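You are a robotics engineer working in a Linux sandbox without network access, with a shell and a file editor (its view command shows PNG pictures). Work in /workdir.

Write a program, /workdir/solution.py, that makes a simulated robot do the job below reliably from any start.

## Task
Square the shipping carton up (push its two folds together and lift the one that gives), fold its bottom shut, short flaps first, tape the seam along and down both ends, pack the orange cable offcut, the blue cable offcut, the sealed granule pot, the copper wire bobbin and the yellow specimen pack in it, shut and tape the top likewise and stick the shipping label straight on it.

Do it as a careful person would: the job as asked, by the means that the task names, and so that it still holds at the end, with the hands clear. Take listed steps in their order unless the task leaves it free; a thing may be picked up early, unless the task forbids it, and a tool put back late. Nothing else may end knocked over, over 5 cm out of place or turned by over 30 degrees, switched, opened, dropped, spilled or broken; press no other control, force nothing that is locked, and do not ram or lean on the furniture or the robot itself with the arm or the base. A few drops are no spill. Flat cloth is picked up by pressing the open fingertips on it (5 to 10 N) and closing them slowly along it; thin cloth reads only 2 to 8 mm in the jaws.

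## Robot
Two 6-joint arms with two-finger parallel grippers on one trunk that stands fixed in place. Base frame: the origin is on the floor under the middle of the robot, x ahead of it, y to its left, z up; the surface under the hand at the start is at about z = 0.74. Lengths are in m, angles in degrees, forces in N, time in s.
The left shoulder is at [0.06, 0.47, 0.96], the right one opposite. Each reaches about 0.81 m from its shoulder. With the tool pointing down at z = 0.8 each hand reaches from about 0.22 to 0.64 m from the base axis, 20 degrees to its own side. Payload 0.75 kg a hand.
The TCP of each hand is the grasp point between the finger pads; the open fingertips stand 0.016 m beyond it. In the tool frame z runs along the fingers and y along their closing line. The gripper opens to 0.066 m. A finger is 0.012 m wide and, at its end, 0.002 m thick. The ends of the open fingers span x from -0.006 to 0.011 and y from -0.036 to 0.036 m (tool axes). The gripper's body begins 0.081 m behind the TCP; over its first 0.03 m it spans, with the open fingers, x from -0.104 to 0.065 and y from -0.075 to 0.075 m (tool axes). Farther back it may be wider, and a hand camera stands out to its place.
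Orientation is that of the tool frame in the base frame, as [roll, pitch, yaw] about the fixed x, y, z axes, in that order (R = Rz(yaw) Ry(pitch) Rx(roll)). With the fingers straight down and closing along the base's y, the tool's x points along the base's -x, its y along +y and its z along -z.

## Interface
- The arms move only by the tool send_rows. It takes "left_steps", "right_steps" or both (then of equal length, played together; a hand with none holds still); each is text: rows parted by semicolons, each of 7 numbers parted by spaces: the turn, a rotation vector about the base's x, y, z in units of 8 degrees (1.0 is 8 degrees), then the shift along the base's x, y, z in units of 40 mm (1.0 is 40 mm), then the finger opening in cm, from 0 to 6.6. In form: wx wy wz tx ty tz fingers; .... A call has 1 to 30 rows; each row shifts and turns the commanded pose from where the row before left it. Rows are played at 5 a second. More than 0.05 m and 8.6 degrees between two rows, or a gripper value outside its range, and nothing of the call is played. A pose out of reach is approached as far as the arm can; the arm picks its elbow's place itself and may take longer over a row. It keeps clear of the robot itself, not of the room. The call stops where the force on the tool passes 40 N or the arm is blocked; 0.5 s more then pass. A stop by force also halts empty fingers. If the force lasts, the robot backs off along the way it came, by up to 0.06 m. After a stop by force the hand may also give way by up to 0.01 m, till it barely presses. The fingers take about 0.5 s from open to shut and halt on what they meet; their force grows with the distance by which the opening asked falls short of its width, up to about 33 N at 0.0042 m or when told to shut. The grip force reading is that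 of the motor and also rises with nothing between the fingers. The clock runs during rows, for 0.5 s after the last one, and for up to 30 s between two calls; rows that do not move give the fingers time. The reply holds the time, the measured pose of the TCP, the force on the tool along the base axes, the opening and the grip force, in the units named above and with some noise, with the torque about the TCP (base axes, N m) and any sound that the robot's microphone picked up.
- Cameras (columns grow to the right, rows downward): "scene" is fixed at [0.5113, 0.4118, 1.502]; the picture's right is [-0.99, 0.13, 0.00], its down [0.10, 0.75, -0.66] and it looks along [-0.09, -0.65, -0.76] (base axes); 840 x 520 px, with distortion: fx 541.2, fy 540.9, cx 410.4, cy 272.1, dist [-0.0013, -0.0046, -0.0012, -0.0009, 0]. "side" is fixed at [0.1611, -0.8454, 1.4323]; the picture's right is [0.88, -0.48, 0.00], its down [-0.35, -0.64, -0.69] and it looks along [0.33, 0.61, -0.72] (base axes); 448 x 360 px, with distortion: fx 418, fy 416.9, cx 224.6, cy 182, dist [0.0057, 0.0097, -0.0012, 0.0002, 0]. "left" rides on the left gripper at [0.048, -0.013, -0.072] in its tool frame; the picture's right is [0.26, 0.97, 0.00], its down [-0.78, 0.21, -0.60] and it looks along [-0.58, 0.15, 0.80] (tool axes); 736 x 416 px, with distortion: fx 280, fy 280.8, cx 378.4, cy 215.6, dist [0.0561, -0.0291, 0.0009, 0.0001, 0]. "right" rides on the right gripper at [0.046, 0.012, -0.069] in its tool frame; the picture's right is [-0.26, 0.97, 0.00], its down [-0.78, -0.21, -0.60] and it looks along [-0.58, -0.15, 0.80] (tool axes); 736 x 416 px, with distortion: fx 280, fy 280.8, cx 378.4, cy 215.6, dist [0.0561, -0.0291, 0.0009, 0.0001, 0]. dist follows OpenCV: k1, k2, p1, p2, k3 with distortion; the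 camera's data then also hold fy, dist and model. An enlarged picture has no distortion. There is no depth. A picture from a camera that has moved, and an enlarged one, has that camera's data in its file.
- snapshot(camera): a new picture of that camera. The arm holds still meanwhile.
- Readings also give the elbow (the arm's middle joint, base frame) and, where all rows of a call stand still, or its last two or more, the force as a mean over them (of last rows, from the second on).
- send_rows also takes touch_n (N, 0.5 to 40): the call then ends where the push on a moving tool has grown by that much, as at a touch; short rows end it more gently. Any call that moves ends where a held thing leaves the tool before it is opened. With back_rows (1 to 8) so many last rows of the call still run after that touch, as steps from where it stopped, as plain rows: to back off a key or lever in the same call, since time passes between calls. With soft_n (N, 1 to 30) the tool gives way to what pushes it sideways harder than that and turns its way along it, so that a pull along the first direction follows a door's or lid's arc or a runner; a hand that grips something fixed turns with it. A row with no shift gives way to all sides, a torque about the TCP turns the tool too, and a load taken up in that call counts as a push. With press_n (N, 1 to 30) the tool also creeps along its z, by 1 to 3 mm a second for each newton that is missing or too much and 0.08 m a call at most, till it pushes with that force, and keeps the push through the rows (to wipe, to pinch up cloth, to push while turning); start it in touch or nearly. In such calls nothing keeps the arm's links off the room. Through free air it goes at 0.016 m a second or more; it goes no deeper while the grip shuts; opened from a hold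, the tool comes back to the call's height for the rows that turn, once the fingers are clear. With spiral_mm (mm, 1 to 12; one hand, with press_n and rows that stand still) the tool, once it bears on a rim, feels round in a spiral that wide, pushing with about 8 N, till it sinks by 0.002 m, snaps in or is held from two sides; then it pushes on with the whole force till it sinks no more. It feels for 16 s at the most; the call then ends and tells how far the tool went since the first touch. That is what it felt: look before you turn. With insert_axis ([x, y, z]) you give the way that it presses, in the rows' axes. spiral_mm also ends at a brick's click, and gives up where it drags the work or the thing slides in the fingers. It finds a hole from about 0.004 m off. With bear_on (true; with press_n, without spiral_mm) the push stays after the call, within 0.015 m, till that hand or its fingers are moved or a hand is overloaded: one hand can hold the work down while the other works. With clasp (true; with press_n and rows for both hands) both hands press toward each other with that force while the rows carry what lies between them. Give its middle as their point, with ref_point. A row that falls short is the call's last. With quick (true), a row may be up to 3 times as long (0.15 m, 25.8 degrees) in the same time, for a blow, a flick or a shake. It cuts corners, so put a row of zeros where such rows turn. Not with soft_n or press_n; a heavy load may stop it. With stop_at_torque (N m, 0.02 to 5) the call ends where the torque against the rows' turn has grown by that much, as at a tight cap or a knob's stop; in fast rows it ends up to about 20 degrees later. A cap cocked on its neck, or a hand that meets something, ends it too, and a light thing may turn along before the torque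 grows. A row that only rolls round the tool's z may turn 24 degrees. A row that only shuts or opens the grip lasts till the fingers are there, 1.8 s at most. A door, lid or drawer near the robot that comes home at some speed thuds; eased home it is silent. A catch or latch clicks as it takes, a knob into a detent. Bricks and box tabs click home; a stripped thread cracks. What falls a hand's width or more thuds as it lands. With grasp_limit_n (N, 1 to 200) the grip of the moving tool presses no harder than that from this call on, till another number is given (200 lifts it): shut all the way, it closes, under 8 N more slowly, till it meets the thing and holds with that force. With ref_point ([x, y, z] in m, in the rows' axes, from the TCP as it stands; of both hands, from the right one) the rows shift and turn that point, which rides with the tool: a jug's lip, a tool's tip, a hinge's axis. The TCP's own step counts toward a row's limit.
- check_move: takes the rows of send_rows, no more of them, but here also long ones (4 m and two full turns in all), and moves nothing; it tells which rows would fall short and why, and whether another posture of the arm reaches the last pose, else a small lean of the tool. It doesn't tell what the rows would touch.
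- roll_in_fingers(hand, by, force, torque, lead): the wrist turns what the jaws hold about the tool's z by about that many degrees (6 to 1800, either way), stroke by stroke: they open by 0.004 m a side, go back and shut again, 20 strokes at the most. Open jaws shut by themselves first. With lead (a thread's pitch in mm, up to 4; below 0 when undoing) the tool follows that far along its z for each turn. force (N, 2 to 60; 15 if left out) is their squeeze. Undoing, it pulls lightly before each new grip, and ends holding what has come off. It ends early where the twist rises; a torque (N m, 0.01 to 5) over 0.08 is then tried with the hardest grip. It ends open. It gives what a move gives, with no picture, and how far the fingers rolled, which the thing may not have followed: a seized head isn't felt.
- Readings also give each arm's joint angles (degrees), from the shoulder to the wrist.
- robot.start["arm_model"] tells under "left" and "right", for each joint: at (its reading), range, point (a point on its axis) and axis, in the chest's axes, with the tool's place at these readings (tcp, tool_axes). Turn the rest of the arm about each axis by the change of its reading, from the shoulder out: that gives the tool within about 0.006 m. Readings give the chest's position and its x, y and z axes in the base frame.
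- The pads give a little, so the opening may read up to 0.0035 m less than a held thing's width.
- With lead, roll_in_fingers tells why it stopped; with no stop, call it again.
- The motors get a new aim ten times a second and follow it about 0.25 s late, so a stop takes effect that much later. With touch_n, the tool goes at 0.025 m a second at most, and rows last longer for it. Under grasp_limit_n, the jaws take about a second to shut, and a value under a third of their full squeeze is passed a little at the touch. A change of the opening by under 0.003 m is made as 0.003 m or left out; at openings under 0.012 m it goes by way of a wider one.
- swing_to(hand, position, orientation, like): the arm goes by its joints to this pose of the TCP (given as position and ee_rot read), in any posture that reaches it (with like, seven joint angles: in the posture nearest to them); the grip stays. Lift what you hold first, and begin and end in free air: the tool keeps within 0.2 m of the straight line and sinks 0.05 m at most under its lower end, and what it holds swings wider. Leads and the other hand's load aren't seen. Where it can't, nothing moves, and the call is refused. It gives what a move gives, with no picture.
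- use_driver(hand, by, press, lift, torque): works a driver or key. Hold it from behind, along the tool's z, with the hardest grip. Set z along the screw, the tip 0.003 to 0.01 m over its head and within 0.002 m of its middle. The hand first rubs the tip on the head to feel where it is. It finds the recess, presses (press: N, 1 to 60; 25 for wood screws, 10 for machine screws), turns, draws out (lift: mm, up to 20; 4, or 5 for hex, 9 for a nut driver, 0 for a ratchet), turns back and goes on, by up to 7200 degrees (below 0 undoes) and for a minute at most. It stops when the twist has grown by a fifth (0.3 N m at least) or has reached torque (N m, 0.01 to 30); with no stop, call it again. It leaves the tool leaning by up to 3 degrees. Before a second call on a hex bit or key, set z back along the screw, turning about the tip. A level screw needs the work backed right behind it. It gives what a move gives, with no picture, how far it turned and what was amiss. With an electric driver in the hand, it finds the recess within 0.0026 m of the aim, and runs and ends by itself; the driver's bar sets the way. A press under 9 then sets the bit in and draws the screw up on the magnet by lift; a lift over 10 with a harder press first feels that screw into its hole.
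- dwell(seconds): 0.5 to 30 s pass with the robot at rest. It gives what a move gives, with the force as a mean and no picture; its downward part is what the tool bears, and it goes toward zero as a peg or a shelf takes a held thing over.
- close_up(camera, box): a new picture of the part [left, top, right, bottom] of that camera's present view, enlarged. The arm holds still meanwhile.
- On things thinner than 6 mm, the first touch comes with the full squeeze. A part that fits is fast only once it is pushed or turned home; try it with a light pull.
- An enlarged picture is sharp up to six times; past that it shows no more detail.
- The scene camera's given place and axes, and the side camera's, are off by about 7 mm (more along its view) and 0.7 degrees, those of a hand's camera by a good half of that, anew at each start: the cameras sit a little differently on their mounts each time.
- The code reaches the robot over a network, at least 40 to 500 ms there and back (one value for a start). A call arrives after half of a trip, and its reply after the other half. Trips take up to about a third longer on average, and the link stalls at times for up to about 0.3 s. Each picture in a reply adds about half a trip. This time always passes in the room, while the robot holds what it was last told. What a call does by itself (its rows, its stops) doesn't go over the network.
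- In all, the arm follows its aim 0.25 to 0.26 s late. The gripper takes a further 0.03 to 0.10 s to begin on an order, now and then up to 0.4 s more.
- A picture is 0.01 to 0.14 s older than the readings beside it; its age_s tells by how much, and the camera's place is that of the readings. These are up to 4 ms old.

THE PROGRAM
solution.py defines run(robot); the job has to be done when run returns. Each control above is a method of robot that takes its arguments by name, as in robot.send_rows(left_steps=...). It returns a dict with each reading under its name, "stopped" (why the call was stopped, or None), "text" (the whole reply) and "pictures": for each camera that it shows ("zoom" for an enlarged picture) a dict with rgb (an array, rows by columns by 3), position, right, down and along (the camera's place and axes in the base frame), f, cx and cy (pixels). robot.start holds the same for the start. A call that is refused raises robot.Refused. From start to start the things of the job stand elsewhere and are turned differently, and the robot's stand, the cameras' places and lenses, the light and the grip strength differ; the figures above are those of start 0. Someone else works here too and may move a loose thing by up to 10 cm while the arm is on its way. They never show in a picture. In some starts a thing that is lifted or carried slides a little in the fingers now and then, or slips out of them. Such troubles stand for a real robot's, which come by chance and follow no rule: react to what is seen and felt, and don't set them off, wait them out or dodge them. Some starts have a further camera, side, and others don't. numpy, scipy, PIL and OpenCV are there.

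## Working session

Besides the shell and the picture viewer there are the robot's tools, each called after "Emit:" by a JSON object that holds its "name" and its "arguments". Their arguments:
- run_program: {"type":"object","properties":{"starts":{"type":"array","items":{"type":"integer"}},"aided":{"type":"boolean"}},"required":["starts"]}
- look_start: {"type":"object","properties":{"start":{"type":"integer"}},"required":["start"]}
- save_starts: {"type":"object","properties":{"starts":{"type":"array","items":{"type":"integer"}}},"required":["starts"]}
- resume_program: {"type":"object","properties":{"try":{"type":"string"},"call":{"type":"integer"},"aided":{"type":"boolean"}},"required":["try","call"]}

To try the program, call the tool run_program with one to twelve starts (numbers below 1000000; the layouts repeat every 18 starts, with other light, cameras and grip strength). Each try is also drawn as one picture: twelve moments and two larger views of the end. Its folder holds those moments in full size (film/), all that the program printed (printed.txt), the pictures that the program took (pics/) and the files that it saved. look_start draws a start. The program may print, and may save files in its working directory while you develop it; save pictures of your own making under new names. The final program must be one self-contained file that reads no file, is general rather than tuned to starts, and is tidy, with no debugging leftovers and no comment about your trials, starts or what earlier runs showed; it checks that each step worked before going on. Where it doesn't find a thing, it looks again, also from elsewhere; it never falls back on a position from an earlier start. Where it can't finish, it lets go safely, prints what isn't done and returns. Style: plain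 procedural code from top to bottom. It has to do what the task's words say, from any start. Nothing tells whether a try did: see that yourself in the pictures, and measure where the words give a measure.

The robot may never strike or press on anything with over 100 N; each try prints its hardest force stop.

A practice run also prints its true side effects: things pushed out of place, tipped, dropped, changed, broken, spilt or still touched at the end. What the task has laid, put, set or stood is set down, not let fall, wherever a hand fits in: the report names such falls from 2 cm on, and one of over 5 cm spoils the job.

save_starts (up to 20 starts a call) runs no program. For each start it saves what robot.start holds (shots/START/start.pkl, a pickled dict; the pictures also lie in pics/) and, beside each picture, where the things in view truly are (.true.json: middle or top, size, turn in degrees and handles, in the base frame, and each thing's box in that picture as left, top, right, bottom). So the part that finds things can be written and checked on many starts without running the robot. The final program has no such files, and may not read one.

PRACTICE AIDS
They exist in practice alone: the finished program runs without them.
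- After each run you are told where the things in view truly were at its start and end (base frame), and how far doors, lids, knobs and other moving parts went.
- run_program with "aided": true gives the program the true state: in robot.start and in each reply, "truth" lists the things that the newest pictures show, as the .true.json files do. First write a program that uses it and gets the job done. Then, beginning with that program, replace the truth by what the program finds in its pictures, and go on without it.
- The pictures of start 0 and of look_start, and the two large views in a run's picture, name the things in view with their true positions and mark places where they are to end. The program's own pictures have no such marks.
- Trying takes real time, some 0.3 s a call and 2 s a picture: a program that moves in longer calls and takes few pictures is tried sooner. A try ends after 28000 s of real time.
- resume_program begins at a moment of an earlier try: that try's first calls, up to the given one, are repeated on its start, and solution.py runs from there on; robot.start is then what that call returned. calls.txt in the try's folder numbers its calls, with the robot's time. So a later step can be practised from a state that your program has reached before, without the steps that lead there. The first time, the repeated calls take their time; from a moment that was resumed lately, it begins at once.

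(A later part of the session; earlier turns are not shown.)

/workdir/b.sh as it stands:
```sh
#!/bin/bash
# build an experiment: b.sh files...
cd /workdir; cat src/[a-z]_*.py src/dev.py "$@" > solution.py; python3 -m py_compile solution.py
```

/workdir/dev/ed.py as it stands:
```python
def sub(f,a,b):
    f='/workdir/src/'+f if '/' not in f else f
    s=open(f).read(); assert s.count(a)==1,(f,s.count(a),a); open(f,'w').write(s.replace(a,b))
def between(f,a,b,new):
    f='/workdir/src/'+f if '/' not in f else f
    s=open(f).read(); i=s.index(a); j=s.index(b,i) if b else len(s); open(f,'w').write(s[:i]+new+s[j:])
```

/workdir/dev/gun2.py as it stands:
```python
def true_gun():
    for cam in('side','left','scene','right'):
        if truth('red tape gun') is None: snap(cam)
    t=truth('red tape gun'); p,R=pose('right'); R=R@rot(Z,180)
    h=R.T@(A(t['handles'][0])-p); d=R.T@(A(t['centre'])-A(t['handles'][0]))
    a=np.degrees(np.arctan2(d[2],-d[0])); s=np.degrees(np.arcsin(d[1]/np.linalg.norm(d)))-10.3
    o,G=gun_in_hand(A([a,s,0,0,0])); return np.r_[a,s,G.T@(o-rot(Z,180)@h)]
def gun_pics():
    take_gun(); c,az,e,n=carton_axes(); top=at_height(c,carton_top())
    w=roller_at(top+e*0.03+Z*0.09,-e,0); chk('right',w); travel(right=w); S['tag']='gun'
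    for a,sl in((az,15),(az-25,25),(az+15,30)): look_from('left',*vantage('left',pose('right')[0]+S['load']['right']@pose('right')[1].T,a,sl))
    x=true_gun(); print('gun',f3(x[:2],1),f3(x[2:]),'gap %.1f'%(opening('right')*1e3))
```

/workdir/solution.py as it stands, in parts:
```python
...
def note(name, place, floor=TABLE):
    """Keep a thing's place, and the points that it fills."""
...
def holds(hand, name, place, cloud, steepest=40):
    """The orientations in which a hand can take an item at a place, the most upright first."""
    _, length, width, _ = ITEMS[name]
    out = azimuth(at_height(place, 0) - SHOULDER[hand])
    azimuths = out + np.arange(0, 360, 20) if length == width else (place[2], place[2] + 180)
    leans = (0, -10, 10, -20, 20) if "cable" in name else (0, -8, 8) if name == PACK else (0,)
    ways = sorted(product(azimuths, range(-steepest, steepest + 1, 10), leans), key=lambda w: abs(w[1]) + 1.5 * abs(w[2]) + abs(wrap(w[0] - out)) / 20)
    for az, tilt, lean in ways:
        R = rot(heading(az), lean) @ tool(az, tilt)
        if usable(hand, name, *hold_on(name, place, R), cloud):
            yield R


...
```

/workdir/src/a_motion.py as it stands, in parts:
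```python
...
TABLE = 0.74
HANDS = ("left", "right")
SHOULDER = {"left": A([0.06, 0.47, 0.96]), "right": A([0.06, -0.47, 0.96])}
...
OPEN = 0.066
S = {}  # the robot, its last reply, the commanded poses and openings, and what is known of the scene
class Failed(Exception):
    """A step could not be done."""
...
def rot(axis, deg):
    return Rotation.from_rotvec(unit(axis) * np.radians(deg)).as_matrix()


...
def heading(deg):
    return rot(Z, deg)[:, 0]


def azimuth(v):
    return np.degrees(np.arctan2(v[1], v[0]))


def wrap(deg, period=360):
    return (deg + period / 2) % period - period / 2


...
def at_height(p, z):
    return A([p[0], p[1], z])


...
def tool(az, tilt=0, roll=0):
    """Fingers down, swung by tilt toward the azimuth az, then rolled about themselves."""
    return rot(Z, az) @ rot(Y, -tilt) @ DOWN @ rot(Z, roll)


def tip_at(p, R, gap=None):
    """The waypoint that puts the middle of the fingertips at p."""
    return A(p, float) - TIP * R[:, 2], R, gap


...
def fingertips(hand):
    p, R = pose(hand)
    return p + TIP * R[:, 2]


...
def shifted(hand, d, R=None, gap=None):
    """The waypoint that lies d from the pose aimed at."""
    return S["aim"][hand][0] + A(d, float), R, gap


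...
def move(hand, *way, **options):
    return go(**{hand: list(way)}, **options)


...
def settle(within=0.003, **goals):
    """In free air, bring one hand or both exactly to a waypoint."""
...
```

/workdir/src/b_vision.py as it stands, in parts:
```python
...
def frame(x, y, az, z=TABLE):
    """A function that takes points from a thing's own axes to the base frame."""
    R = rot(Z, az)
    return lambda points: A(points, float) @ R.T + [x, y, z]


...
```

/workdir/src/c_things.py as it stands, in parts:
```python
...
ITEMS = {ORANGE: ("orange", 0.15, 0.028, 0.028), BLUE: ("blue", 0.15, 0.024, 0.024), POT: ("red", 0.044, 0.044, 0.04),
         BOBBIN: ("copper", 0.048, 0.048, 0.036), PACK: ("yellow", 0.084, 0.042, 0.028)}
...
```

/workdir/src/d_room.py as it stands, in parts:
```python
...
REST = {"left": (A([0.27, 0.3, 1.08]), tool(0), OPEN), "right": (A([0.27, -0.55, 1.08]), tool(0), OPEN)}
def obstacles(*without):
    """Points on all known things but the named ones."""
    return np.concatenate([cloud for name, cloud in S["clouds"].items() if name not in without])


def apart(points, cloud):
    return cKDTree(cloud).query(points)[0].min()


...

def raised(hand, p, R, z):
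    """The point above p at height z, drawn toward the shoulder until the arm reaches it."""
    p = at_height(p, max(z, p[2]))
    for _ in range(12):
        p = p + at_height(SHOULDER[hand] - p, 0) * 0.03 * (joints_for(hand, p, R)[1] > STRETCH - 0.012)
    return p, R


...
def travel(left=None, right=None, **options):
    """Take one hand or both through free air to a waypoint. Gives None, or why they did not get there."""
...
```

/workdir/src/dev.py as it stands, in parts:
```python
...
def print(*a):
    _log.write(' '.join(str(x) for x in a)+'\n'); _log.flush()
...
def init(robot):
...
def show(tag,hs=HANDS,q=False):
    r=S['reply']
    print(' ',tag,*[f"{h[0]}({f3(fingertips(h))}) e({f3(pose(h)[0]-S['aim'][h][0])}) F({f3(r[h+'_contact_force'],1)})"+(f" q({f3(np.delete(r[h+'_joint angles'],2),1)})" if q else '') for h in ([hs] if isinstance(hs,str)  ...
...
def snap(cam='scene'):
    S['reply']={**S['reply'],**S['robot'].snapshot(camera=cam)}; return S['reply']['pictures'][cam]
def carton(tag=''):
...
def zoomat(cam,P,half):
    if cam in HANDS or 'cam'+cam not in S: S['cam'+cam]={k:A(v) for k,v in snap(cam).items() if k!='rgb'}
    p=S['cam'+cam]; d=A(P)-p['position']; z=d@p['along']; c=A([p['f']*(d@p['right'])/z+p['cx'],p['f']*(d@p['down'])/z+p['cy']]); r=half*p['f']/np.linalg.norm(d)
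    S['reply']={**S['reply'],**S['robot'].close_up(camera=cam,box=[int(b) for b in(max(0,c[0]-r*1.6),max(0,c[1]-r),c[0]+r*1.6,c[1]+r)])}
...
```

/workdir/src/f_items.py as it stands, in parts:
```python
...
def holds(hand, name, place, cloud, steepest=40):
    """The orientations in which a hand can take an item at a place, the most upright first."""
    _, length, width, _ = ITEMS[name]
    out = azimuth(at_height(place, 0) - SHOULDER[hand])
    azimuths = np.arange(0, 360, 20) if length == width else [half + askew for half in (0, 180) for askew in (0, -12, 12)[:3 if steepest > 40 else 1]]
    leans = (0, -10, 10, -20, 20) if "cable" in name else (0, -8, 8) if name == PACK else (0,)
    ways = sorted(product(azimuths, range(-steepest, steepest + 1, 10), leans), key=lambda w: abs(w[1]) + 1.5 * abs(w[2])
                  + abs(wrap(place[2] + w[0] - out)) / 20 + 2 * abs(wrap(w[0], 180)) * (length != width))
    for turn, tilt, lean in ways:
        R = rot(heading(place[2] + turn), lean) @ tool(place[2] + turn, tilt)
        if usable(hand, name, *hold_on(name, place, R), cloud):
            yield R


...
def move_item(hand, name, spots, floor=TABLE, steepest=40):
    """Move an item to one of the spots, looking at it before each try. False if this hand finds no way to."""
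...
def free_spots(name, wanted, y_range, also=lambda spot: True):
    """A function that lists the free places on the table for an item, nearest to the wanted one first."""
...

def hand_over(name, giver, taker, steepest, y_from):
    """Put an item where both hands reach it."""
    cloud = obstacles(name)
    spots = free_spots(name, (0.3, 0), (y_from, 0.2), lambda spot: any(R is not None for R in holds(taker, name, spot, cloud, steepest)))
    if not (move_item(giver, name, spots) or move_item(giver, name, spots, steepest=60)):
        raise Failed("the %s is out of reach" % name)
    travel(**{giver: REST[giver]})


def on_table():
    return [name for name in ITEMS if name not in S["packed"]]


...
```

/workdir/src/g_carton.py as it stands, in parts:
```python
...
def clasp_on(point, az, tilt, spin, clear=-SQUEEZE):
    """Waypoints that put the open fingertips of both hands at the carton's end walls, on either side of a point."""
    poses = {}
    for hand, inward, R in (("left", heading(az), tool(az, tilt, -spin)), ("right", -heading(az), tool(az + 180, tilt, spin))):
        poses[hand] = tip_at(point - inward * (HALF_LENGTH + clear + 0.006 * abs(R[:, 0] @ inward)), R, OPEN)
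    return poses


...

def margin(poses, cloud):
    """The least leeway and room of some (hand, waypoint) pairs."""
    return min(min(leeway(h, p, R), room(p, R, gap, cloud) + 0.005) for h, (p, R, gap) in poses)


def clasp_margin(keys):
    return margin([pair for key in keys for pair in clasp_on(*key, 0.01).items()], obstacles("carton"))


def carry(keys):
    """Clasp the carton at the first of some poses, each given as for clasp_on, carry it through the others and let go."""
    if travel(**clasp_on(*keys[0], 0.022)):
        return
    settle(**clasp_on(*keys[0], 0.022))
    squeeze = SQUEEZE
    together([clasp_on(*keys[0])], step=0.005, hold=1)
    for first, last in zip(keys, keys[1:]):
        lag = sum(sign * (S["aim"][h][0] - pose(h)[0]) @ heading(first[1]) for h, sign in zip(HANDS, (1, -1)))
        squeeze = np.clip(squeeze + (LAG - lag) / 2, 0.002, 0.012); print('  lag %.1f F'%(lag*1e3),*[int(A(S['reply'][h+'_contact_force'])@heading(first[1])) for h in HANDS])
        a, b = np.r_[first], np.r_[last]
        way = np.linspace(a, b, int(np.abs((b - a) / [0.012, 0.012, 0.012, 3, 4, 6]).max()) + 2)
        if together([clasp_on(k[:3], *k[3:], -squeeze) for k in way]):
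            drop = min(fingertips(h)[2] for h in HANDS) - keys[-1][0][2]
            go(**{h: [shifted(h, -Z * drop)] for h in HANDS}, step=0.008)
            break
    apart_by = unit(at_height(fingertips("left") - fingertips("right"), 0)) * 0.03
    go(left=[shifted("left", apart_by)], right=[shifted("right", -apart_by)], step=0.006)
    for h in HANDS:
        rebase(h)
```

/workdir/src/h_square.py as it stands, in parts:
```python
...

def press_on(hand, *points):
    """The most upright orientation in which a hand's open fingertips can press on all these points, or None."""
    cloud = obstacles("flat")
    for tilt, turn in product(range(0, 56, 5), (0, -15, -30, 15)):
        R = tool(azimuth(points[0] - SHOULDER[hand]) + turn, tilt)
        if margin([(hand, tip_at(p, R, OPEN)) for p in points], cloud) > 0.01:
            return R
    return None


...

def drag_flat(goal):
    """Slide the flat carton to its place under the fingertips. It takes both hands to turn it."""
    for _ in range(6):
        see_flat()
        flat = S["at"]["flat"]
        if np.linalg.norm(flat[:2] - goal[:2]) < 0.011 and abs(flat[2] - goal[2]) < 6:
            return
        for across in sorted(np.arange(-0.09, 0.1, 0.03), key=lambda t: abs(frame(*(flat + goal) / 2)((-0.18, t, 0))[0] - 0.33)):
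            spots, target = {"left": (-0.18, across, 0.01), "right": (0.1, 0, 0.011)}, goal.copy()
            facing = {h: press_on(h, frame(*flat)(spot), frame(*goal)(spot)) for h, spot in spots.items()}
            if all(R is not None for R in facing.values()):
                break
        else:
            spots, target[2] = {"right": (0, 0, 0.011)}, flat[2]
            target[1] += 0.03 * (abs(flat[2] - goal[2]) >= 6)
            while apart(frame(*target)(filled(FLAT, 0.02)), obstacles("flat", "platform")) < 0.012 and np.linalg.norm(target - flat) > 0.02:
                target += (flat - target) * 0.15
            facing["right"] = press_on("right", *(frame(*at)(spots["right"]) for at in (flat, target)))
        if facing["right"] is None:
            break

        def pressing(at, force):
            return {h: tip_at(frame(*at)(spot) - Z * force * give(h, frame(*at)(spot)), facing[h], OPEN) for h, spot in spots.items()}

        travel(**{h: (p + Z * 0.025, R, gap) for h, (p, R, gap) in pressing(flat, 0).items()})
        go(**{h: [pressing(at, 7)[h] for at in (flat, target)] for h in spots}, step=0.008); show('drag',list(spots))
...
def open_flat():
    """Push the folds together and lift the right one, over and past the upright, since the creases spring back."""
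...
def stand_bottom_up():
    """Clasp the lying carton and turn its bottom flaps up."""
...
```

```bash
cd /workdir; python3 - <<'E'
exec(open('/workdir/dev/ed.py').read())
sub('f_items.py','''    azimuths = np.arange(0, 360, 20) if length == width else [half + askew for half in (0, 180) for askew in (0, -12, 12)[:3 if steepest > 40 else 1]]
''','''    azimuths = out + np.arange(0, 360, 20) if length == width else (place[2], place[2] + 180)
''')
sub('f_items.py','''key=lambda w: abs(w[1]) + 1.5 * abs(w[2])
                  + abs(wrap(place[2] + w[0] - out)) / 20 + 2 * abs(wrap(w[0], 180)) * (length != width))
    for turn, tilt, lean in ways:
        R = rot(heading(place[2] + turn), lean) @ tool(place[2] + turn, tilt)
''','''key=lambda w: abs(w[1]) + 1.5 * abs(w[2]) + abs(wrap(w[0] - out)) / 20)
    for az, tilt, lean in ways:
        R = rot(heading(az), lean) @ tool(az, tilt)
''')
s=open('src/h_square.py').read(); i=s.index('def press_on'); j=s.index('def drag_flat'); open('src/h_square.py','w').write(s[:i]+s[j:])
sub('h_square.py','press_on(h, frame(*flat)(spot), frame(*goal)(spot))','press_on(h, "flat", OPEN, [frame(*at)(spot) for at in (flat, goal)])')
sub('h_square.py','press_on("right", *(frame(*at)(spots["right"]) for at in (flat, target)))','press_on("right", "flat", OPEN, [frame(*at)(spots["right"]) for at in (flat, target)])')
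s=open('src/g_carton.py').read(); i=s.index('def margin'); j=s.index('def clasp_margin'); m=s[i:j]; open('src/g_carton.py','w').write(s[:i]+s[j:])
sub('d_room.py','def raised(',m+'def raised(')
between('f_items.py','def hand_over','def on_table','''def press_on(hand, name, gap, points):
    """The most upright orientation in which a hand's fingertips can press on a thing at all these points, or None."""
    cloud = obstacles(name)
    for tilt, turn in product(range(0, 56, 5), (0, -15, -30, 15)):
        R = tool(azimuth(points[0] - SHOULDER[hand]) + turn, tilt)
        if margin([(hand, tip_at(p, R, gap)) for p in points], cloud) > 0.01:
            return R
    return None


def give(hand, p):
    """How far a hand's command has to lie below a surface at p for each newton of push."""
    return 0.005 * np.linalg.norm((p - SHOULDER[hand])[:2]) ** 2


def draw_near(hand, name):
    """Draw an item that a hand cannot grip toward its shoulder, under the fingertips."""
    top = at_height(S["at"][name], TABLE + ITEMS[name][3] + 0.004)
    ways = [0.07 * heading(azimuth(SHOULDER[hand] - top) + turn) for turn in (0, 20, -20, 40, -40, 70, -70)]
    way = max(ways, key=lambda d: min(0.02, *(apart(S["clouds"][name] + k * d, obstacles(name)) for k in (0.5, 1))))
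    R = press_on(hand, name, 0.015, [top, top + way])
    if R is None or travel(**{hand: tip_at(top + Z * 0.025, R, 0.015)}):
        raise Failed("the %s is out of reach" % name)
    settle(**{hand: tip_at(top + Z * 0.025, R)})
    move(hand, *(tip_at(p - Z * 4 * give(hand, p), R) for p in (top, top + way)), step=0.006)
    move(hand, shifted(hand, Z * 0.06), step=0.02)
    note(name, S["at"][name] + way)


def hand_over(name, giver, taker, steepest, y_from):
    """Put an item where both hands reach it."""
    for _ in range(3):
        cloud = obstacles(name)
        spots = free_spots(name, (0.3, 0), (y_from, 0.2), lambda spot: any(R is not None for R in holds(taker, name, spot, cloud, steepest)))
        if move_item(giver, name, spots):
            return travel(**{giver: REST[giver]})
        draw_near(giver, name)
    raise Failed("the %s is out of reach" % name)


''')
sub('g_carton.py','''    if travel(**clasp_on(*keys[0], 0.022)):
        return
''','''    if travel(**clasp_on(*keys[0], 0.022)):
        raise Failed("the hands could not get to the carton's ends")
''')
E
./b.sh dev/gun2.py dev/s1.py
```

```text
(no output)
```

Emit:
{"name": "run_program", "arguments": {"starts": [18,31,25], "aided": true}}

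```text
start 18: the program ran to its end; ended at 350 s after 157 calls; force stops 0; side effects: none; picture: runs/051_start18/film.png
truly, at the start (base frame, m): shipping carton middle [0.481, -0.288, 0.742], turned -113.0 degrees; orange cable offcut middle [0.377, -0.091, 0.754], turned 2.0 degrees; shipping carton inside top [0.44, -0.271, 0.828], turned -113.0 degrees; blue cable offcut middle [0.392, -0.041, 0.752], turned 3.0 degrees; sealed granule pot middle [0.384, 0.129, 0.76], turned 117.0 degrees; copper wire bobbin middle [0.349, 0.033, 0.758], turned -153.0 degrees; yellow specimen pack middle [0.56, 0.094, 0.754], turned -129.0 degrees; shipping label middle [0.56, -0.05, 0.815], turned -90.0 degrees; shipping carton front bottom flap middle [0.395, -0.252, 0.742], turned to 0.0 degrees (shut 90.0, open 0.0); shipping carton left bottom flap middle [0.412, -0.221, 0.749], turned to 0.0 degrees (shut 90.0, open 0.0); shipping carton back bottom flap middle [0.329, -0.409, 0.752], turned to 0.0 degrees (shut 90.0, open 0.0); shipping carton left wall middle [0.495, -0.256, 0.749], turned to 2.0 degrees (shut 90.0, open 0.0); shipping carton back wall middle [0.415, -0.445, 0.752], turned to 178.0 degrees (shut 90.0, open 0.0); shipping carton right bottom flap middle [0.319, -0.442, 0.745], turned to -0.0 degrees (shut 90.0, open 0.0); shipping carton right wall middle [0.402, -0.477, 0.745], turned to 2.0 degrees (shut 90.0, open 0.0); shipping carton front top flap middle [0.568, -0.325, 0.742], turned to 0.0 degrees (shut 90.0, open 0.0)
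truly, at the end (base frame, m): shipping carton middle [0.318, -0.262, 0.876], turned 5.0 degrees; orange cable offcut middle [0.483, 0.207, 0.754], turned 31.0 degrees; shipping carton inside top [0.31, -0.176, 0.921], turned 5.0 degrees; blue cable offcut middle [0.405, 0.228, 0.752], turned -147.0 degrees; sealed granule pot middle [0.384, 0.129, 0.76], turned 117.0 degrees; copper wire bobbin middle [0.367, 0.281, 0.758], turned -154.0 degrees; yellow specimen pack middle [0.56, 0.094, 0.754], turned -129.0 degrees; shipping label middle [0.56, -0.05, 0.815], turned -90.0 degrees; shipping carton front bottom flap middle [0.318, -0.262, 0.97], turned to -0.1 degrees (shut 90.0, open 0.0); shipping carton back bottom flap middle [0.38, -0.1, 0.97], turned to 0.1 degrees (shut 90.0, open 0.0); shipping carton left bottom flap middle [0.228, -0.191, 0.966], turned to 1.3 degrees (shut 90.0, open 0.0); shipping carton back wall middle [0.38, -0.1, 0.876], turned to 116.8 degrees (shut 90.0, open 0.0); shipping carton right bottom flap middle [0.469, -0.171, 0.966], turned to 1.2 degrees (shut 90.0, open 0.0); shipping carton left wall middle [0.228, -0.191, 0.876], turned to 63.2 degrees (shut 90.0, open 0.0); shipping carton right wall middle [0.47, -0.171, 0.876], turned to 63.2 degrees (shut 90.0, open 0.0); shipping carton back top flap middle [0.38, -0.101, 0.783], turned to 0.8 degrees (shut 90.0, open 0.0)
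truly, parts that move: shipping carton front bottom flap turns from 90 (shut) to 0 (open) degrees: 0 at the start, -0.4 to 0 on the way, -0.1 at the end; shipping carton left bottom flap turns from 90 (shut) to 0 (open) degrees: 0 at the start, 0 to 4.4 on the way, 1.3 at the end; shipping carton back bottom flap turns from 90 (shut) to 0 (open) degrees: 0 at the start, 0 to 0.1 on the way, 0.1 at the end; shipping carton left wall turns from 90 (shut) to 0 (open) degrees: 2 at the start, 2 to 135 on the way, 63.2 at the end; shipping carton back wall turns from 90 (shut) to 0 (open) degrees: 178 at the start, 45 to 178 on the way, 116.8 at the end; shipping carton right bottom flap turns from 90 (shut) to 0 (open) degrees: -0 at the start, -0 to 4.1 on the way, 1.2 at the end; shipping carton right wall turns from 90 (shut) to 0 (open) degrees: 2 at the start, 2 to 135 on the way, 63.2 at the end; shipping carton front top flap turns from 90 (shut) to 0 (open) degrees: 0 at the start, 0 to 0.1 on the way, 0.1 at the end

start 31: the program ran to its end; ended at 265 s after 124 calls; force stops 2, the hardest at 40 N; side effects: none; picture: runs/051_start31/film.png
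truly, at the start (base frame, m): shipping carton middle [0.252, -0.233, 0.742], turned -84.0 degrees; orange cable offcut middle [0.283, -0.049, 0.754], turned 163.0 degrees; shipping carton inside top [0.208, -0.237, 0.828], turned -84.0 degrees; blue cable offcut middle [0.274, 0.023, 0.752], turned -3.0 degrees; sealed granule pot middle [0.345, 0.084, 0.76], turned -93.0 degrees; copper wire bobbin middle [0.372, 0.156, 0.758], turned 124.0 degrees; yellow specimen pack middle [0.521, 0.168, 0.754], turned 126.0 degrees; shipping label middle [0.481, 0.005, 0.815], turned -105.0 degrees; label feeder middle [0.506, -0.001, 0.777], turned -105.0 degrees; shipping carton back top flap middle [0.362, -0.393, 0.752], turned to 0.0 degrees (shut 90.0, open 0.0); shipping carton back wall middle [0.269, -0.402, 0.752], turned to 178.0 degrees (shut 90.0, open 0.0); shipping carton right top flap middle [0.362, -0.428, 0.745], turned to -0.0 degrees (shut 90.0, open 0.0); shipping carton right wall middle [0.272, -0.437, 0.745], turned to 2.0 degrees (shut 90.0, open 0.0); shipping carton front top flap middle [0.346, -0.224, 0.742], turned to 0.0 degrees (shut 90.0, open 0.0); shipping carton left top flap middle [0.338, -0.189, 0.749], turned to 0.0 degrees (shut 90.0, open 0.0); leaflet middle [0.601, -0.331, 0.873], turned -88.0 degrees
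truly, at the end (base frame, m): shipping carton middle [0.278, -0.285, 0.742], turned -75.0 degrees; orange cable offcut middle [0.376, 0.231, 0.754], turned 163.0 degrees; shipping carton inside top [0.235, -0.296, 0.828], turned -75.0 degrees; blue cable offcut middle [0.374, 0.308, 0.752], turned -2.0 degrees; sealed granule pot middle [0.345, 0.084, 0.76], turned -93.0 degrees; copper wire bobbin middle [0.372, 0.156, 0.758], turned 124.0 degrees; yellow specimen pack middle [0.521, 0.168, 0.754], turned 126.0 degrees; shipping label middle [0.481, 0.005, 0.815], turned -105.0 degrees; shipping carton back bottom flap middle [0.232, -0.473, 0.752], turned to -0.5 degrees (shut 90.0, open 0.0); shipping carton right bottom flap middle [0.245, -0.506, 0.745], turned to 0.8 degrees (shut 90.0, open 0.0); shipping carton back wall middle [0.323, -0.448, 0.752], turned to 178.0 degrees (shut 90.0, open 0.0); shipping carton right wall middle [0.332, -0.483, 0.745], turned to 2.0 degrees (shut 90.0, open 0.0); shipping carton front bottom flap middle [0.187, -0.31, 0.742], turned to 0.7 degrees (shut 90.0, open 0.0); shipping carton left bottom flap middle [0.182, -0.275, 0.749], turned to -0.4 degrees (shut 90.0, open 0.0); shipping carton back top flap middle [0.413, -0.424, 0.751], turned to 0.2 degrees (shut 90.0, open 0.0); shipping carton right top flap middle [0.419, -0.459, 0.745], turned to 0.1 degrees (shut 90.0, open 0.0)
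truly, parts that move: shipping carton back top flap turns from 90 (shut) to 0 (open) degrees: 0 at the start, 0 to 0.2 on the way, 0.2 at the end; shipping carton back wall turns from 90 (shut) to 0 (open) degrees: 178 at the start, 178 to 178 on the way, 178 at the end; shipping carton right top flap turns from 90 (shut) to 0 (open) degrees: -0 at the start, -0 to 0.1 on the way, 0.1 at the end; shipping carton right wall turns from 90 (shut) to 0 (open) degrees: 2 at the start, 2 to 2 on the way, 2 at the end; shipping carton front top flap turns from 90 (shut) to 0 (open) degrees: 0 at the start, 0 to 0.5 on the way, 0.5 at the end; shipping carton left top flap turns from 90 (shut) to 0 (open) degrees: 0 at the start, -0.1 to 0.3 on the way, -0.1 at the end; shipping carton right bottom flap turns from 90 (shut) to 0 (open) degrees: -0 at the start, -0 to 0.8 on the way, 0.8 at the end; shipping carton back bottom flap turns from 90 (shut) to 0 (open) degrees: 0 at the start, -0.5 to 0 on the way, -0.5 at the end

start 25: the program ran to its end; ended at 274 s after 135 calls; force stops 0; side effects: none; picture: runs/051_start25/film.png
truly, at the start (base frame, m): shipping carton middle [0.439, -0.29, 0.742], turned -89.0 degrees; orange cable offcut middle [0.369, 0.113, 0.754], turned -89.0 degrees; shipping carton inside top [0.395, -0.291, 0.828], turned -89.0 degrees; blue cable offcut middle [0.449, -0.012, 0.752], turned -10.0 degrees; sealed granule pot middle [0.495, 0.064, 0.76], turned 109.0 degrees; copper wire bobbin middle [0.409, -0.092, 0.758], turned 73.0 degrees; yellow specimen pack middle [0.644, 0.076, 0.754], turned 4.0 degrees; shipping label middle [0.599, -0.072, 0.815], turned -92.0 degrees; spindle tube middle [0.55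, 0.7, 0.788], turned -90.0 degrees; drum stave middle [0.511, 0.783, 0.792], turned 180.0 degrees; shipping carton left bottom flap middle [0.349, -0.256, 0.749], turned to 0.0 degrees (shut 90.0, open 0.0); drum stave middle [0.553, 0.783, 0.792], turned 180.0 degrees; shipping carton front bottom flap middle [0.345, -0.291, 0.742], turned to 0.0 degrees (shut 90.0, open 0.0); shipping carton left wall middle [0.439, -0.255, 0.749], turned to 2.0 degrees (shut 90.0, open 0.0); drum stave middle [0.595, 0.783, 0.792], turned 180.0 degrees; shipping carton left top flap middle [0.529, -0.254, 0.749], turned to 0.0 degrees (shut 90.0, open 0.0)
truly, at the end (base frame, m): shipping carton middle [0.386, -0.134, 0.742], turned -93.0 degrees; orange cable offcut middle [0.41, 0.289, 0.754], turned 1.0 degrees; shipping carton inside top [0.341, -0.132, 0.828], turned -93.0 degrees; blue cable offcut middle [0.425, 0.161, 0.752], turned 50.0 degrees; sealed granule pot middle [0.374, 0.208, 0.76], turned 106.0 degrees; copper wire bobbin middle [0.553, 0.284, 0.758], turned 73.0 degrees; yellow specimen pack middle [0.644, 0.076, 0.754], turned 4.0 degrees; shipping label middle [0.599, -0.072, 0.815], turned -92.0 degrees; shipping carton left wall middle [0.387, -0.094, 0.775], turned to 20.1 degrees (shut 90.0, open 0.0); shipping carton left bottom flap middle [0.298, -0.089, 0.775], turned to 0.0 degrees (shut 90.0, open 0.0); shipping carton left top flap middle [0.477, -0.098, 0.775], turned to 0.0 degrees (shut 90.0, open 0.0); shipping carton front bottom flap middle [0.292, -0.13, 0.742], turned to 0.1 degrees (shut 90.0, open 0.0); shipping carton front top flap middle [0.479, -0.139, 0.742], turned to 0.1 degrees (shut 90.0, open 0.0); shipping carton back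 wall middle [0.378, -0.294, 0.804], turned to 159.9 degrees (shut 90.0, open 0.0); label feeder middle [0.625, -0.074, 0.777], turned -92.0 degrees; shipping carton back bottom flap middle [0.284, -0.289, 0.804], turned to 0.0 degrees (shut 90.0, open 0.0)
truly, parts that move: shipping carton left bottom flap turns from 90 (shut) to 0 (open) degrees: 0 at the start, 0 to 0 on the way, 0 at the end; shipping carton front bottom flap turns from 90 (shut) to 0 (open) degrees: 0 at the start, 0 to 0.1 on the way, 0.1 at the end; shipping carton left wall turns from 90 (shut) to 0 (open) degrees: 2 at the start, 2 to 81.3 on the way, 20.1 at the end; shipping carton left top flap turns from 90 (shut) to 0 (open) degrees: 0 at the start, 0 to 0 on the way, 0 at the end; shipping carton back bottom flap turns from 90 (shut) to 0 (open) degrees: 0 at the start, 0 to 0 on the way, 0 at the end; shipping carton back wall turns from 90 (shut) to 0 (open) degrees: 178 at the start, 98.7 to 178 on the way, 159.9 at the end; shipping carton back top flap turns from 90 (shut) to 0 (open) degrees: 0 at the start, 0 to 0 on the way, 0 at the end; shipping carton front top flap turns from 90 (shut) to 0 (open) degrees: 0 at the start, 0 to 0.1 on the way, 0.1 at the end
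```

```bash
cd /workdir; for s in 18 31 25; do echo == $s; sed -n '/MARK cleared/,$p' runs/051_start$s/log.txt | cut -c1-170; done
```

```text
== 18
MARK cleared t= 154.1
  FLAT 454 -363 -112.3 true 448 -366 -113.0
  drag r(340 -271 752) e(5 -1 5) F(8 0 4)
  FLAT 340 -270 -114.2 true 334 -273 -114.0
  drag l(282 -125 750) e(7 -5 14) F(-1 11 8) r(341 -392 753) e(5 8 5) F(-9 10 15)
  FLAT 329 -304 -93.8 true 323 -307 -94.0
MARK dragged t= 182.5
  push l(347 -97 740) e(5 5 3) F(-8 23 12) r(318 -509 745) e(2 -10 3) F(0 -20 7)
  136 r(343 -216 859) e(6 1 8) F(-7 -10 17)
  BOX lying 338 -229 -94 3 0 0 0 0 agree 0.75
   T  C(331 -238 742) yaw-94 W=94
MARK opened t= 250.4
  lag 6.9 F -19 14
  lag 7.0 F -2 11
  lag 10.5 F -8 16
  lag 6.8 F 0 6
  lag 4.8 F -3 4
  BOX bottom up 385 -171 -72 -11 1 0 2 1 agree 0.65
   T  C(291 -172 876) yaw-72 W=72
MARK stood t= 290.6
  lag 0.4 F -11 3
  lag -0.2 F 0 0
  lag 2.9 F -10 -5
  STOP right: row 8 (row 8: joint 5 at its end; short by 0.031 m and 1.0 degrees)
  BOX bottom up 386 -162 -29 -15 11 2 0 2 agree 0.81
   T  C(316 -221 876) yaw-28 W=71
  lag 3.0 F -8 15
  lag 0.3 F 0 1
  lag 0.7 F 11 7
  STOP right: row 7 (row 7: joint 5 at its end; short by 0.022 m and 0.0 degrees)
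  BOX bottom up 387 -164 -18 -19 10 6 0 0 agree 0.77
   T  C(329 -234 876) yaw-16 W=68
  STOP right: row 1 (row 1: joint 5 at its end; short by 0.006 m and 0.0 degrees)
  STOP right: row 1 (row 1: joint 2, 5 at its end; short by 0.005 m and 1.0 degrees)
  lag -0.9 F -5 -1
  STOP right: row 1 (row 1: joint 2, 5 at its end; short by 0.021 m and 1.0 degrees)
  STOP right: row 2 (row 2: joint 5 at its end; short by 0.004 m and 0.0 degrees)
  STOP right: row 1 (row 1: joint 2, 5 at its end; short by 0.009 m and 1.0 degrees)
  BOX bottom up 361 -182 -1 -20 14 6 -2 -1 agree 0.59
   T  C(318 -262 876) yaw5 W=63
FAILED atwork the carton could not be put in place
== 31
MARK cleared t= 124.0
  FLAT 263 -315 -84.6 true 261 -318 -84.0
  drag l(356 -188 756) e(6 -8 23) F(-6 7 16) r(324 -454 754) e(4 6 5) F(-11 9 21)
  FLAT 293 -361 -74.1 true 292 -364 -75.0
  drag l(354 -186 756) e(4 -6 24) F(-4 7 14) r(323 -458 753) e(3 2 5) F(-5 6 25)
  FLAT 292 -363 -73.3 true 291 -367 -74.0
  drag l(354 -186 756) e(4 -5 23) F(-5 7 14) r(322 -459 753) e(2 1 5) F(1 3 26)
  FLAT 292 -363 -73.1 true 290 -367 -74.0
  STOP left: row 3 (row 3: the arm would meet the robot's body; short by 0.004 m and 0.0 degrees)
  drag l(269 -182 763) e(0 0 0) F(-2 6 6) r(322 -457 762) e(2 1 -1) F(-2 1 4)
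  FLAT 292 -364 -73.2 true 290 -367 -74.0
  STOP left: row 2 (row 2: the arm would meet the robot's body; short by 0.008 m and 0.0 degrees)
  drag l(356 -187 755) e(6 -7 22) F(-5 7 21) r(322 -459 753) e(1 1 5) F(-1 2 22)
  FLAT 292 -364 -73.1 true 292 -367 -73.0
  drag l(355 -188 756) e(5 -7 23) F(-5 7 14) r(322 -459 753) e(2 1 5) F(-3 -1 22)
MARK dragged t= 193.8
  STOP stopped in row 5 (left hand): F passed its limit at 40 N (the readings are from after the 
  push l(326 -152 744) e(0 0 0) F(0 -2 -1) r(323 -573 746) e(0 0 0) F(0 -2 -1)
  STOP stopped in row 19 (right hand): F passed its limit at 40 N (the readings are from after th
  136 r(321 -288 847) e(-2 -6 -5) F(-1 -2 4)
FAILED opened the carton was not found
== 25
MARK cleared t= 186.2
  FLAT 435 -372 -89.2 true 440 -375 -89.0
  drag r(371 -300 751) e(5 0 5) F(9 2 3)
  FLAT 369 -302 -91.7 true 374 -304 -92.0
MARK dragged t= 200.9
  push l(381 -95 739) e(6 4 2) F(-9 20 10) r(365 -507 743) e(2 -10 1) F(4 -16 1)
  136 r(374 -218 848) e(0 -3 -2) F(-8 -4 1)
FAILED opened the carton was not found
```

```bash
cd /workdir; cat > dev/d1.py <<'E'
def run(robot):
    init(robot); st=S['stage']; global together,go
    if st=='opened':
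        t0=together
        def together(poses,**k):
            for part in np.array_split(np.arange(len(poses)),min(len(poses),2)):
                why=t0([poses[i] for i in part],**k); snap('scene'); show('seg'); carton()
            return why
        see=see_carton
        def sc(**k): snap('scene'); carton('released'); see(**k)
        globals()['see_carton']=sc
        stand_bottom_up()
    if st=='cleared':
        g0=go
        def go(**k):
            if k.get('step')==0.008:
                g0(**{h:k[h][:1] for h in HANDS},step=0.008); show('down',q=True); zoomat('scene',fingertips('left')+Z*0.05,0.14); snap('left')
                g0(**k); show('end',q=True); zoomat('scene',fingertips('left')+Z*0.05,0.14); snap('left'); raise Failed('x')
            return g0(**k)
        try: drag_flat(S['goal'])
        except Failed: pass
    if st=='dragged':
        g0=go
        def go(**k):
            if len(k.get('right') or [])>20:
                w=k['right']
                for part in ((0,1),(1,10),(10,24),(24,len(w))) if len(w)>30 else ((0,8),):
                    g0(right=w[slice(*part)]); show(part,'right'); zoomat('scene',fingertips('right'),0.05); snap('right'); snap('scene'); carton()
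                if len(w)<30: raise Failed('x')
                return
            return g0(**k)
        try: open_flat()
        except Failed: pass
E
./b.sh dev/d1.py; for s in 18 31 25; do grep -n "dwell.*0.5" runs/051_start$s/calls.txt | cut -c1-60| tr '\n' ';'; echo; done
```

```text
(no output)
```

```bash
cd /workdir; cat > dev/marks.sh <<'E'
#!/bin/bash
# marks.sh run-dir...: call numbers of the marks
for d in "$@"; do python3 - "$d" <<'P'
import sys,re,glob
d=glob.glob('/workdir/runs/'+sys.argv[1]+'*')[0]
calls=[l for l in open(d+'/calls.txt') if 'dwell' in l]
o=[]
for l in open(d+'/log.txt'):
    if l.startswith('MARK'):
        t=float(l.split()[-1]); c=min(calls,key=lambda c:min(abs(float(x)-t) for x in re.findall(r'[\d.]+',c)[1:2])); o.append(l.split()[1]+'='+re.findall(r'\d+',c)[0])
print(d.split('/')[-1],*o)
P
done
E
chmod +x dev/marks.sh; grep dwell runs/051_start18/calls.txt | head -3; dev/marks.sh 051_start18 051_start31 051_start25
```

```text
29 68.0 s dwell
79 154.1 s dwell
94 182.5 s dwell
051_start18 survey=29 cleared=79 dragged=94 opened=110 stood=124
051_start31 survey=29 cleared=64 dragged=102
051_start25 survey=29 cleared=105 dragged=114
```

Emit:
{"name": "resume_program", "arguments": {"try": "051_start18", "call": 110, "aided": true}}

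```text
start 18: the program ran to its end; ended at 297 s after 31 calls; force stops 0; side effects: none; picture: runs/052_start18/film.png
truly, at the start (base frame, m): shipping carton middle [0.481, -0.288, 0.742], turned -113.0 degrees; orange cable offcut middle [0.377, -0.091, 0.754], turned 2.0 degrees; shipping carton inside top [0.44, -0.271, 0.828], turned -113.0 degrees; blue cable offcut middle [0.392, -0.041, 0.752], turned 3.0 degrees; sealed granule pot middle [0.384, 0.129, 0.76], turned 117.0 degrees; copper wire bobbin middle [0.349, 0.033, 0.758], turned -153.0 degrees; yellow specimen pack middle [0.56, 0.094, 0.754], turned -129.0 degrees; shipping label middle [0.56, -0.05, 0.815], turned -90.0 degrees; shipping carton front bottom flap middle [0.395, -0.252, 0.742], turned to 0.0 degrees (shut 90.0, open 0.0); shipping carton left bottom flap middle [0.412, -0.221, 0.749], turned to 0.0 degrees (shut 90.0, open 0.0); shipping carton back bottom flap middle [0.329, -0.409, 0.752], turned to 0.0 degrees (shut 90.0, open 0.0); shipping carton left wall middle [0.495, -0.256, 0.749], turned to 2.0 degrees (shut 90.0, open 0.0); shipping carton back wall middle [0.415, -0.445, 0.752], turned to 178.0 degrees (shut 90.0, open 0.0); shipping carton right bottom flap middle [0.319, -0.442, 0.745], turned to -0.0 degrees (shut 90.0, open 0.0); shipping carton right wall middle [0.402, -0.477, 0.745], turned to 2.0 degrees (shut 90.0, open 0.0); shipping carton front top flap middle [0.568, -0.325, 0.742], turned to 0.0 degrees (shut 90.0, open 0.0)
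truly, at the end (base frame, m): shipping carton middle [0.287, -0.174, 0.876], turned -88.0 degrees; orange cable offcut middle [0.483, 0.207, 0.754], turned 31.0 degrees; shipping carton inside top [0.374, -0.171, 0.921], turned -88.0 degrees; blue cable offcut middle [0.405, 0.228, 0.752], turned -147.0 degrees; sealed granule pot middle [0.384, 0.129, 0.76], turned 117.0 degrees; copper wire bobbin middle [0.367, 0.281, 0.758], turned -154.0 degrees; yellow specimen pack middle [0.56, 0.094, 0.754], turned -129.0 degrees; shipping label middle [0.56, -0.05, 0.815], turned -90.0 degrees; shipping carton left bottom flap middle [0.37, -0.053, 0.966], turned to 1.5 degrees (shut 90.0, open 0.0); shipping carton right bottom flap middle [0.378, -0.294, 0.966], turned to 1.3 degrees (shut 90.0, open 0.0); shipping carton left wall middle [0.37, -0.052, 0.876], turned to 88.2 degrees (shut 90.0, open 0.0); shipping carton front bottom flap middle [0.287, -0.174, 0.97], turned to 0.0 degrees (shut 90.0, open 0.0); shipping carton back bottom flap middle [0.461, -0.173, 0.97], turned to 0.0 degrees (shut 90.0, open 0.0); shipping carton right wall middle [0.378, -0.295, 0.876], turned to 88.2 degrees (shut 90.0, open 0.0); shipping carton left top flap middle [0.37, -0.052, 0.787], turned to -0.0 degrees (shut 90.0, open 0.0); shipping carton back wall middle [0.461, -0.173, 0.876], turned to 91.8 degrees (shut 90.0, open 0.0)
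truly, parts that move: shipping carton front bottom flap turns from 90 (shut) to 0 (open) degrees: 0 at the start, -0.4 to 0 on the way, 0 at the end; shipping carton left bottom flap turns from 90 (shut) to 0 (open) degrees: 0 at the start, 0 to 5.2 on the way, 1.5 at the end; shipping carton back bottom flap turns from 90 (shut) to 0 (open) degrees: 0 at the start, 0 to 0 on the way, 0 at the end; shipping carton left wall turns from 90 (shut) to 0 (open) degrees: 2 at the start, 2 to 135 on the way, 88.2 at the end; shipping carton back wall turns from 90 (shut) to 0 (open) degrees: 178 at the start, 45 to 178 on the way, 91.8 at the end; shipping carton right bottom flap turns from 90 (shut) to 0 (open) degrees: -0 at the start, -0 to 4.4 on the way, 1.3 at the end; shipping carton right wall turns from 90 (shut) to 0 (open) degrees: 2 at the start, 2 to 135 on the way, 88.2 at the end; shipping carton front top flap turns from 90 (shut) to 0 (open) degrees: 0 at the start, 0 to 0.1 on the way, 0.1 at the end
```

Emit:
{"name": "resume_program", "arguments": {"try": "051_start31", "call": 64, "aided": true}}

```text
start 31: the program ran to its end; ended at 139 s after 10 calls; force stops 0; side effects: ship carton back is still touched; ship carton left top is still touched; picture: runs/053_start31/film.png
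truly, at the start (base frame, m): shipping carton middle [0.252, -0.233, 0.742], turned -84.0 degrees; orange cable offcut middle [0.283, -0.049, 0.754], turned 163.0 degrees; shipping carton inside top [0.208, -0.237, 0.828], turned -84.0 degrees; blue cable offcut middle [0.274, 0.023, 0.752], turned -3.0 degrees; sealed granule pot middle [0.345, 0.084, 0.76], turned -93.0 degrees; copper wire bobbin middle [0.372, 0.156, 0.758], turned 124.0 degrees; yellow specimen pack middle [0.521, 0.168, 0.754], turned 126.0 degrees; shipping label middle [0.481, 0.005, 0.815], turned -105.0 degrees; label feeder middle [0.506, -0.001, 0.777], turned -105.0 degrees; shipping carton back top flap middle [0.362, -0.393, 0.752], turned to 0.0 degrees (shut 90.0, open 0.0); shipping carton back wall middle [0.269, -0.402, 0.752], turned to 178.0 degrees (shut 90.0, open 0.0); shipping carton right top flap middle [0.362, -0.428, 0.745], turned to -0.0 degrees (shut 90.0, open 0.0); shipping carton right wall middle [0.272, -0.437, 0.745], turned to 2.0 degrees (shut 90.0, open 0.0); shipping carton front top flap middle [0.346, -0.224, 0.742], turned to 0.0 degrees (shut 90.0, open 0.0); shipping carton left top flap middle [0.338, -0.189, 0.749], turned to 0.0 degrees (shut 90.0, open 0.0); leaflet middle [0.601, -0.331, 0.873], turned -88.0 degrees
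truly, at the end (base frame, m): shipping carton middle [0.25, -0.28, 0.742], turned -70.0 degrees; orange cable offcut middle [0.376, 0.231, 0.754], turned 163.0 degrees; shipping carton inside top [0.209, -0.296, 0.828], turned -70.0 degrees; blue cable offcut middle [0.374, 0.308, 0.752], turned -2.0 degrees; sealed granule pot middle [0.345, 0.084, 0.76], turned -93.0 degrees; copper wire bobbin middle [0.372, 0.156, 0.758], turned 124.0 degrees; yellow specimen pack middle [0.521, 0.168, 0.754], turned 126.0 degrees; shipping label middle [0.481, 0.005, 0.815], turned -105.0 degrees; shipping carton back wall middle [0.31, -0.439, 0.751], turned to 178.0 degrees (shut 90.0, open 0.0); shipping carton right wall middle [0.322, -0.472, 0.745], turned to 2.0 degrees (shut 90.0, open 0.0); shipping carton left top flap middle [0.322, -0.216, 0.748], turned to 0.3 degrees (shut 90.0, open 0.0); shipping carton front top flap middle [0.338, -0.247, 0.742], turned to -0.0 degrees (shut 90.0, open 0.0); shipping carton right top flap middle [0.406, -0.441, 0.745], turned to 0.0 degrees (shut 90.0, open 0.0); shipping carton back top flap middle [0.398, -0.406, 0.751], turned to 0.0 degrees (shut 90.0, open 0.0); shipping carton right bottom flap middle [0.238, -0.504, 0.745], turned to -0.0 degrees (shut 90.0, open 0.0); shipping carton back bottom flap middle [0.222, -0.472, 0.751], turned to 0.0 degrees (shut 90.0, open 0.0)
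truly, parts that move: shipping carton back top flap turns from 90 (shut) to 0 (open) degrees: 0 at the start, 0 to 0 on the way, 0 at the end; shipping carton back wall turns from 90 (shut) to 0 (open) degrees: 178 at the start, 178 to 178 on the way, 178 at the end; shipping carton right top flap turns from 90 (shut) to 0 (open) degrees: -0 at the start, -0 to -0 on the way, 0 at the end; shipping carton right wall turns from 90 (shut) to 0 (open) degrees: 2 at the start, 2 to 2 on the way, 2 at the end; shipping carton front top flap turns from 90 (shut) to 0 (open) degrees: 0 at the start, 0 to 0 on the way, -0 at the end; shipping carton left top flap turns from 90 (shut) to 0 (open) degrees: 0 at the start, 0 to 0.3 on the way, 0.3 at the end; shipping carton right bottom flap turns from 90 (shut) to 0 (open) degrees: -0 at the start, -0 to -0 on the way, -0 at the end; shipping carton back bottom flap turns from 90 (shut) to 0 (open) degrees: 0 at the start, 0 to 0 on the way, 0 at the end
```

Emit:
{"name": "resume_program", "arguments": {"try": "051_start25", "call": 114, "aided": true}}

```text
start 25: the program ran to its end; ended at 228 s after 26 calls; force stops 0; side effects: none; picture: runs/054_start25/film.png
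truly, at the start (base frame, m): shipping carton middle [0.439, -0.29, 0.742], turned -89.0 degrees; orange cable offcut middle [0.369, 0.113, 0.754], turned -89.0 degrees; shipping carton inside top [0.395, -0.291, 0.828], turned -89.0 degrees; blue cable offcut middle [0.449, -0.012, 0.752], turned -10.0 degrees; sealed granule pot middle [0.495, 0.064, 0.76], turned 109.0 degrees; copper wire bobbin middle [0.409, -0.092, 0.758], turned 73.0 degrees; yellow specimen pack middle [0.644, 0.076, 0.754], turned 4.0 degrees; shipping label middle [0.599, -0.072, 0.815], turned -92.0 degrees; spindle tube middle [0.55, 0.7, 0.788], turned -90.0 degrees; drum stave middle [0.511, 0.783, 0.792], turned 180.0 degrees; shipping carton left bottom flap middle [0.349, -0.256, 0.749], turned to 0.0 degrees (shut 90.0, open 0.0); drum stave middle [0.553, 0.783, 0.792], turned 180.0 degrees; shipping carton front bottom flap middle [0.345, -0.291, 0.742], turned to 0.0 degrees (shut 90.0, open 0.0); shipping carton left wall middle [0.439, -0.255, 0.749], turned to 2.0 degrees (shut 90.0, open 0.0); drum stave middle [0.595, 0.783, 0.792], turned 180.0 degrees; shipping carton left top flap middle [0.529, -0.254, 0.749], turned to 0.0 degrees (shut 90.0, open 0.0)
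truly, at the end (base frame, m): orange cable offcut middle [0.41, 0.289, 0.754], turned 1.0 degrees; shipping carton inside top [0.341, -0.145, 0.828], turned -93.0 degrees; blue cable offcut middle [0.425, 0.161, 0.752], turned 50.0 degrees; sealed granule pot middle [0.374, 0.208, 0.76], turned 106.0 degrees; copper wire bobbin middle [0.553, 0.284, 0.758], turned 73.0 degrees; yellow specimen pack middle [0.644, 0.076, 0.754], turned 4.0 degrees; shipping label middle [0.599, -0.072, 0.815], turned -92.0 degrees; shipping carton back wall middle [0.379, -0.303, 0.812], turned to 156.9 degrees (shut 90.0, open 0.0); shipping carton back top flap middle [0.473, -0.307, 0.812], turned to 0.0 degrees (shut 90.0, open 0.0); shipping carton back bottom flap middle [0.285, -0.298, 0.812], turned to 0.0 degrees (shut 90.0, open 0.0); shipping carton right bottom flap middle [0.287, -0.341, 0.775], turned to -0.0 degrees (shut 90.0, open 0.0); shipping carton left wall middle [0.388, -0.104, 0.779], turned to 23.1 degrees (shut 90.0, open 0.0); shipping carton left bottom flap middle [0.298, -0.1, 0.779], turned to 0.0 degrees (shut 90.0, open 0.0); shipping carton left top flap middle [0.478, -0.108, 0.779], turned to 0.0 degrees (shut 90.0, open 0.0); shipping carton front bottom flap middle [0.292, -0.142, 0.742], turned to 0.1 degrees (shut 90.0, open 0.0); shipping carton front top flap middle [0.48, -0.151, 0.742], turned to 0.1 degrees (shut 90.0, open 0.0)
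truly, parts that move: shipping carton left bottom flap turns from 90 (shut) to 0 (open) degrees: 0 at the start, 0 to 0 on the way, 0 at the end; shipping carton front bottom flap turns from 90 (shut) to 0 (open) degrees: 0 at the start, 0 to 0.1 on the way, 0.1 at the end; shipping carton left wall turns from 90 (shut) to 0 (open) degrees: 2 at the start, 2 to 81.8 on the way, 23.1 at the end; shipping carton left top flap turns from 90 (shut) to 0 (open) degrees: 0 at the start, 0 to 0 on the way, 0 at the end; shipping carton back bottom flap turns from 90 (shut) to 0 (open) degrees: 0 at the start, 0 to 0 on the way, 0 at the end; shipping carton back wall turns from 90 (shut) to 0 (open) degrees: 178 at the start, 98.2 to 178 on the way, 156.9 at the end; shipping carton back top flap turns from 90 (shut) to 0 (open) degrees: 0 at the start, 0 to 0 on the way, 0 at the end; shipping carton front top flap turns from 90 (shut) to 0 (open) degrees: 0 at the start, 0 to 0.1 on the way, 0.1 at the end
```

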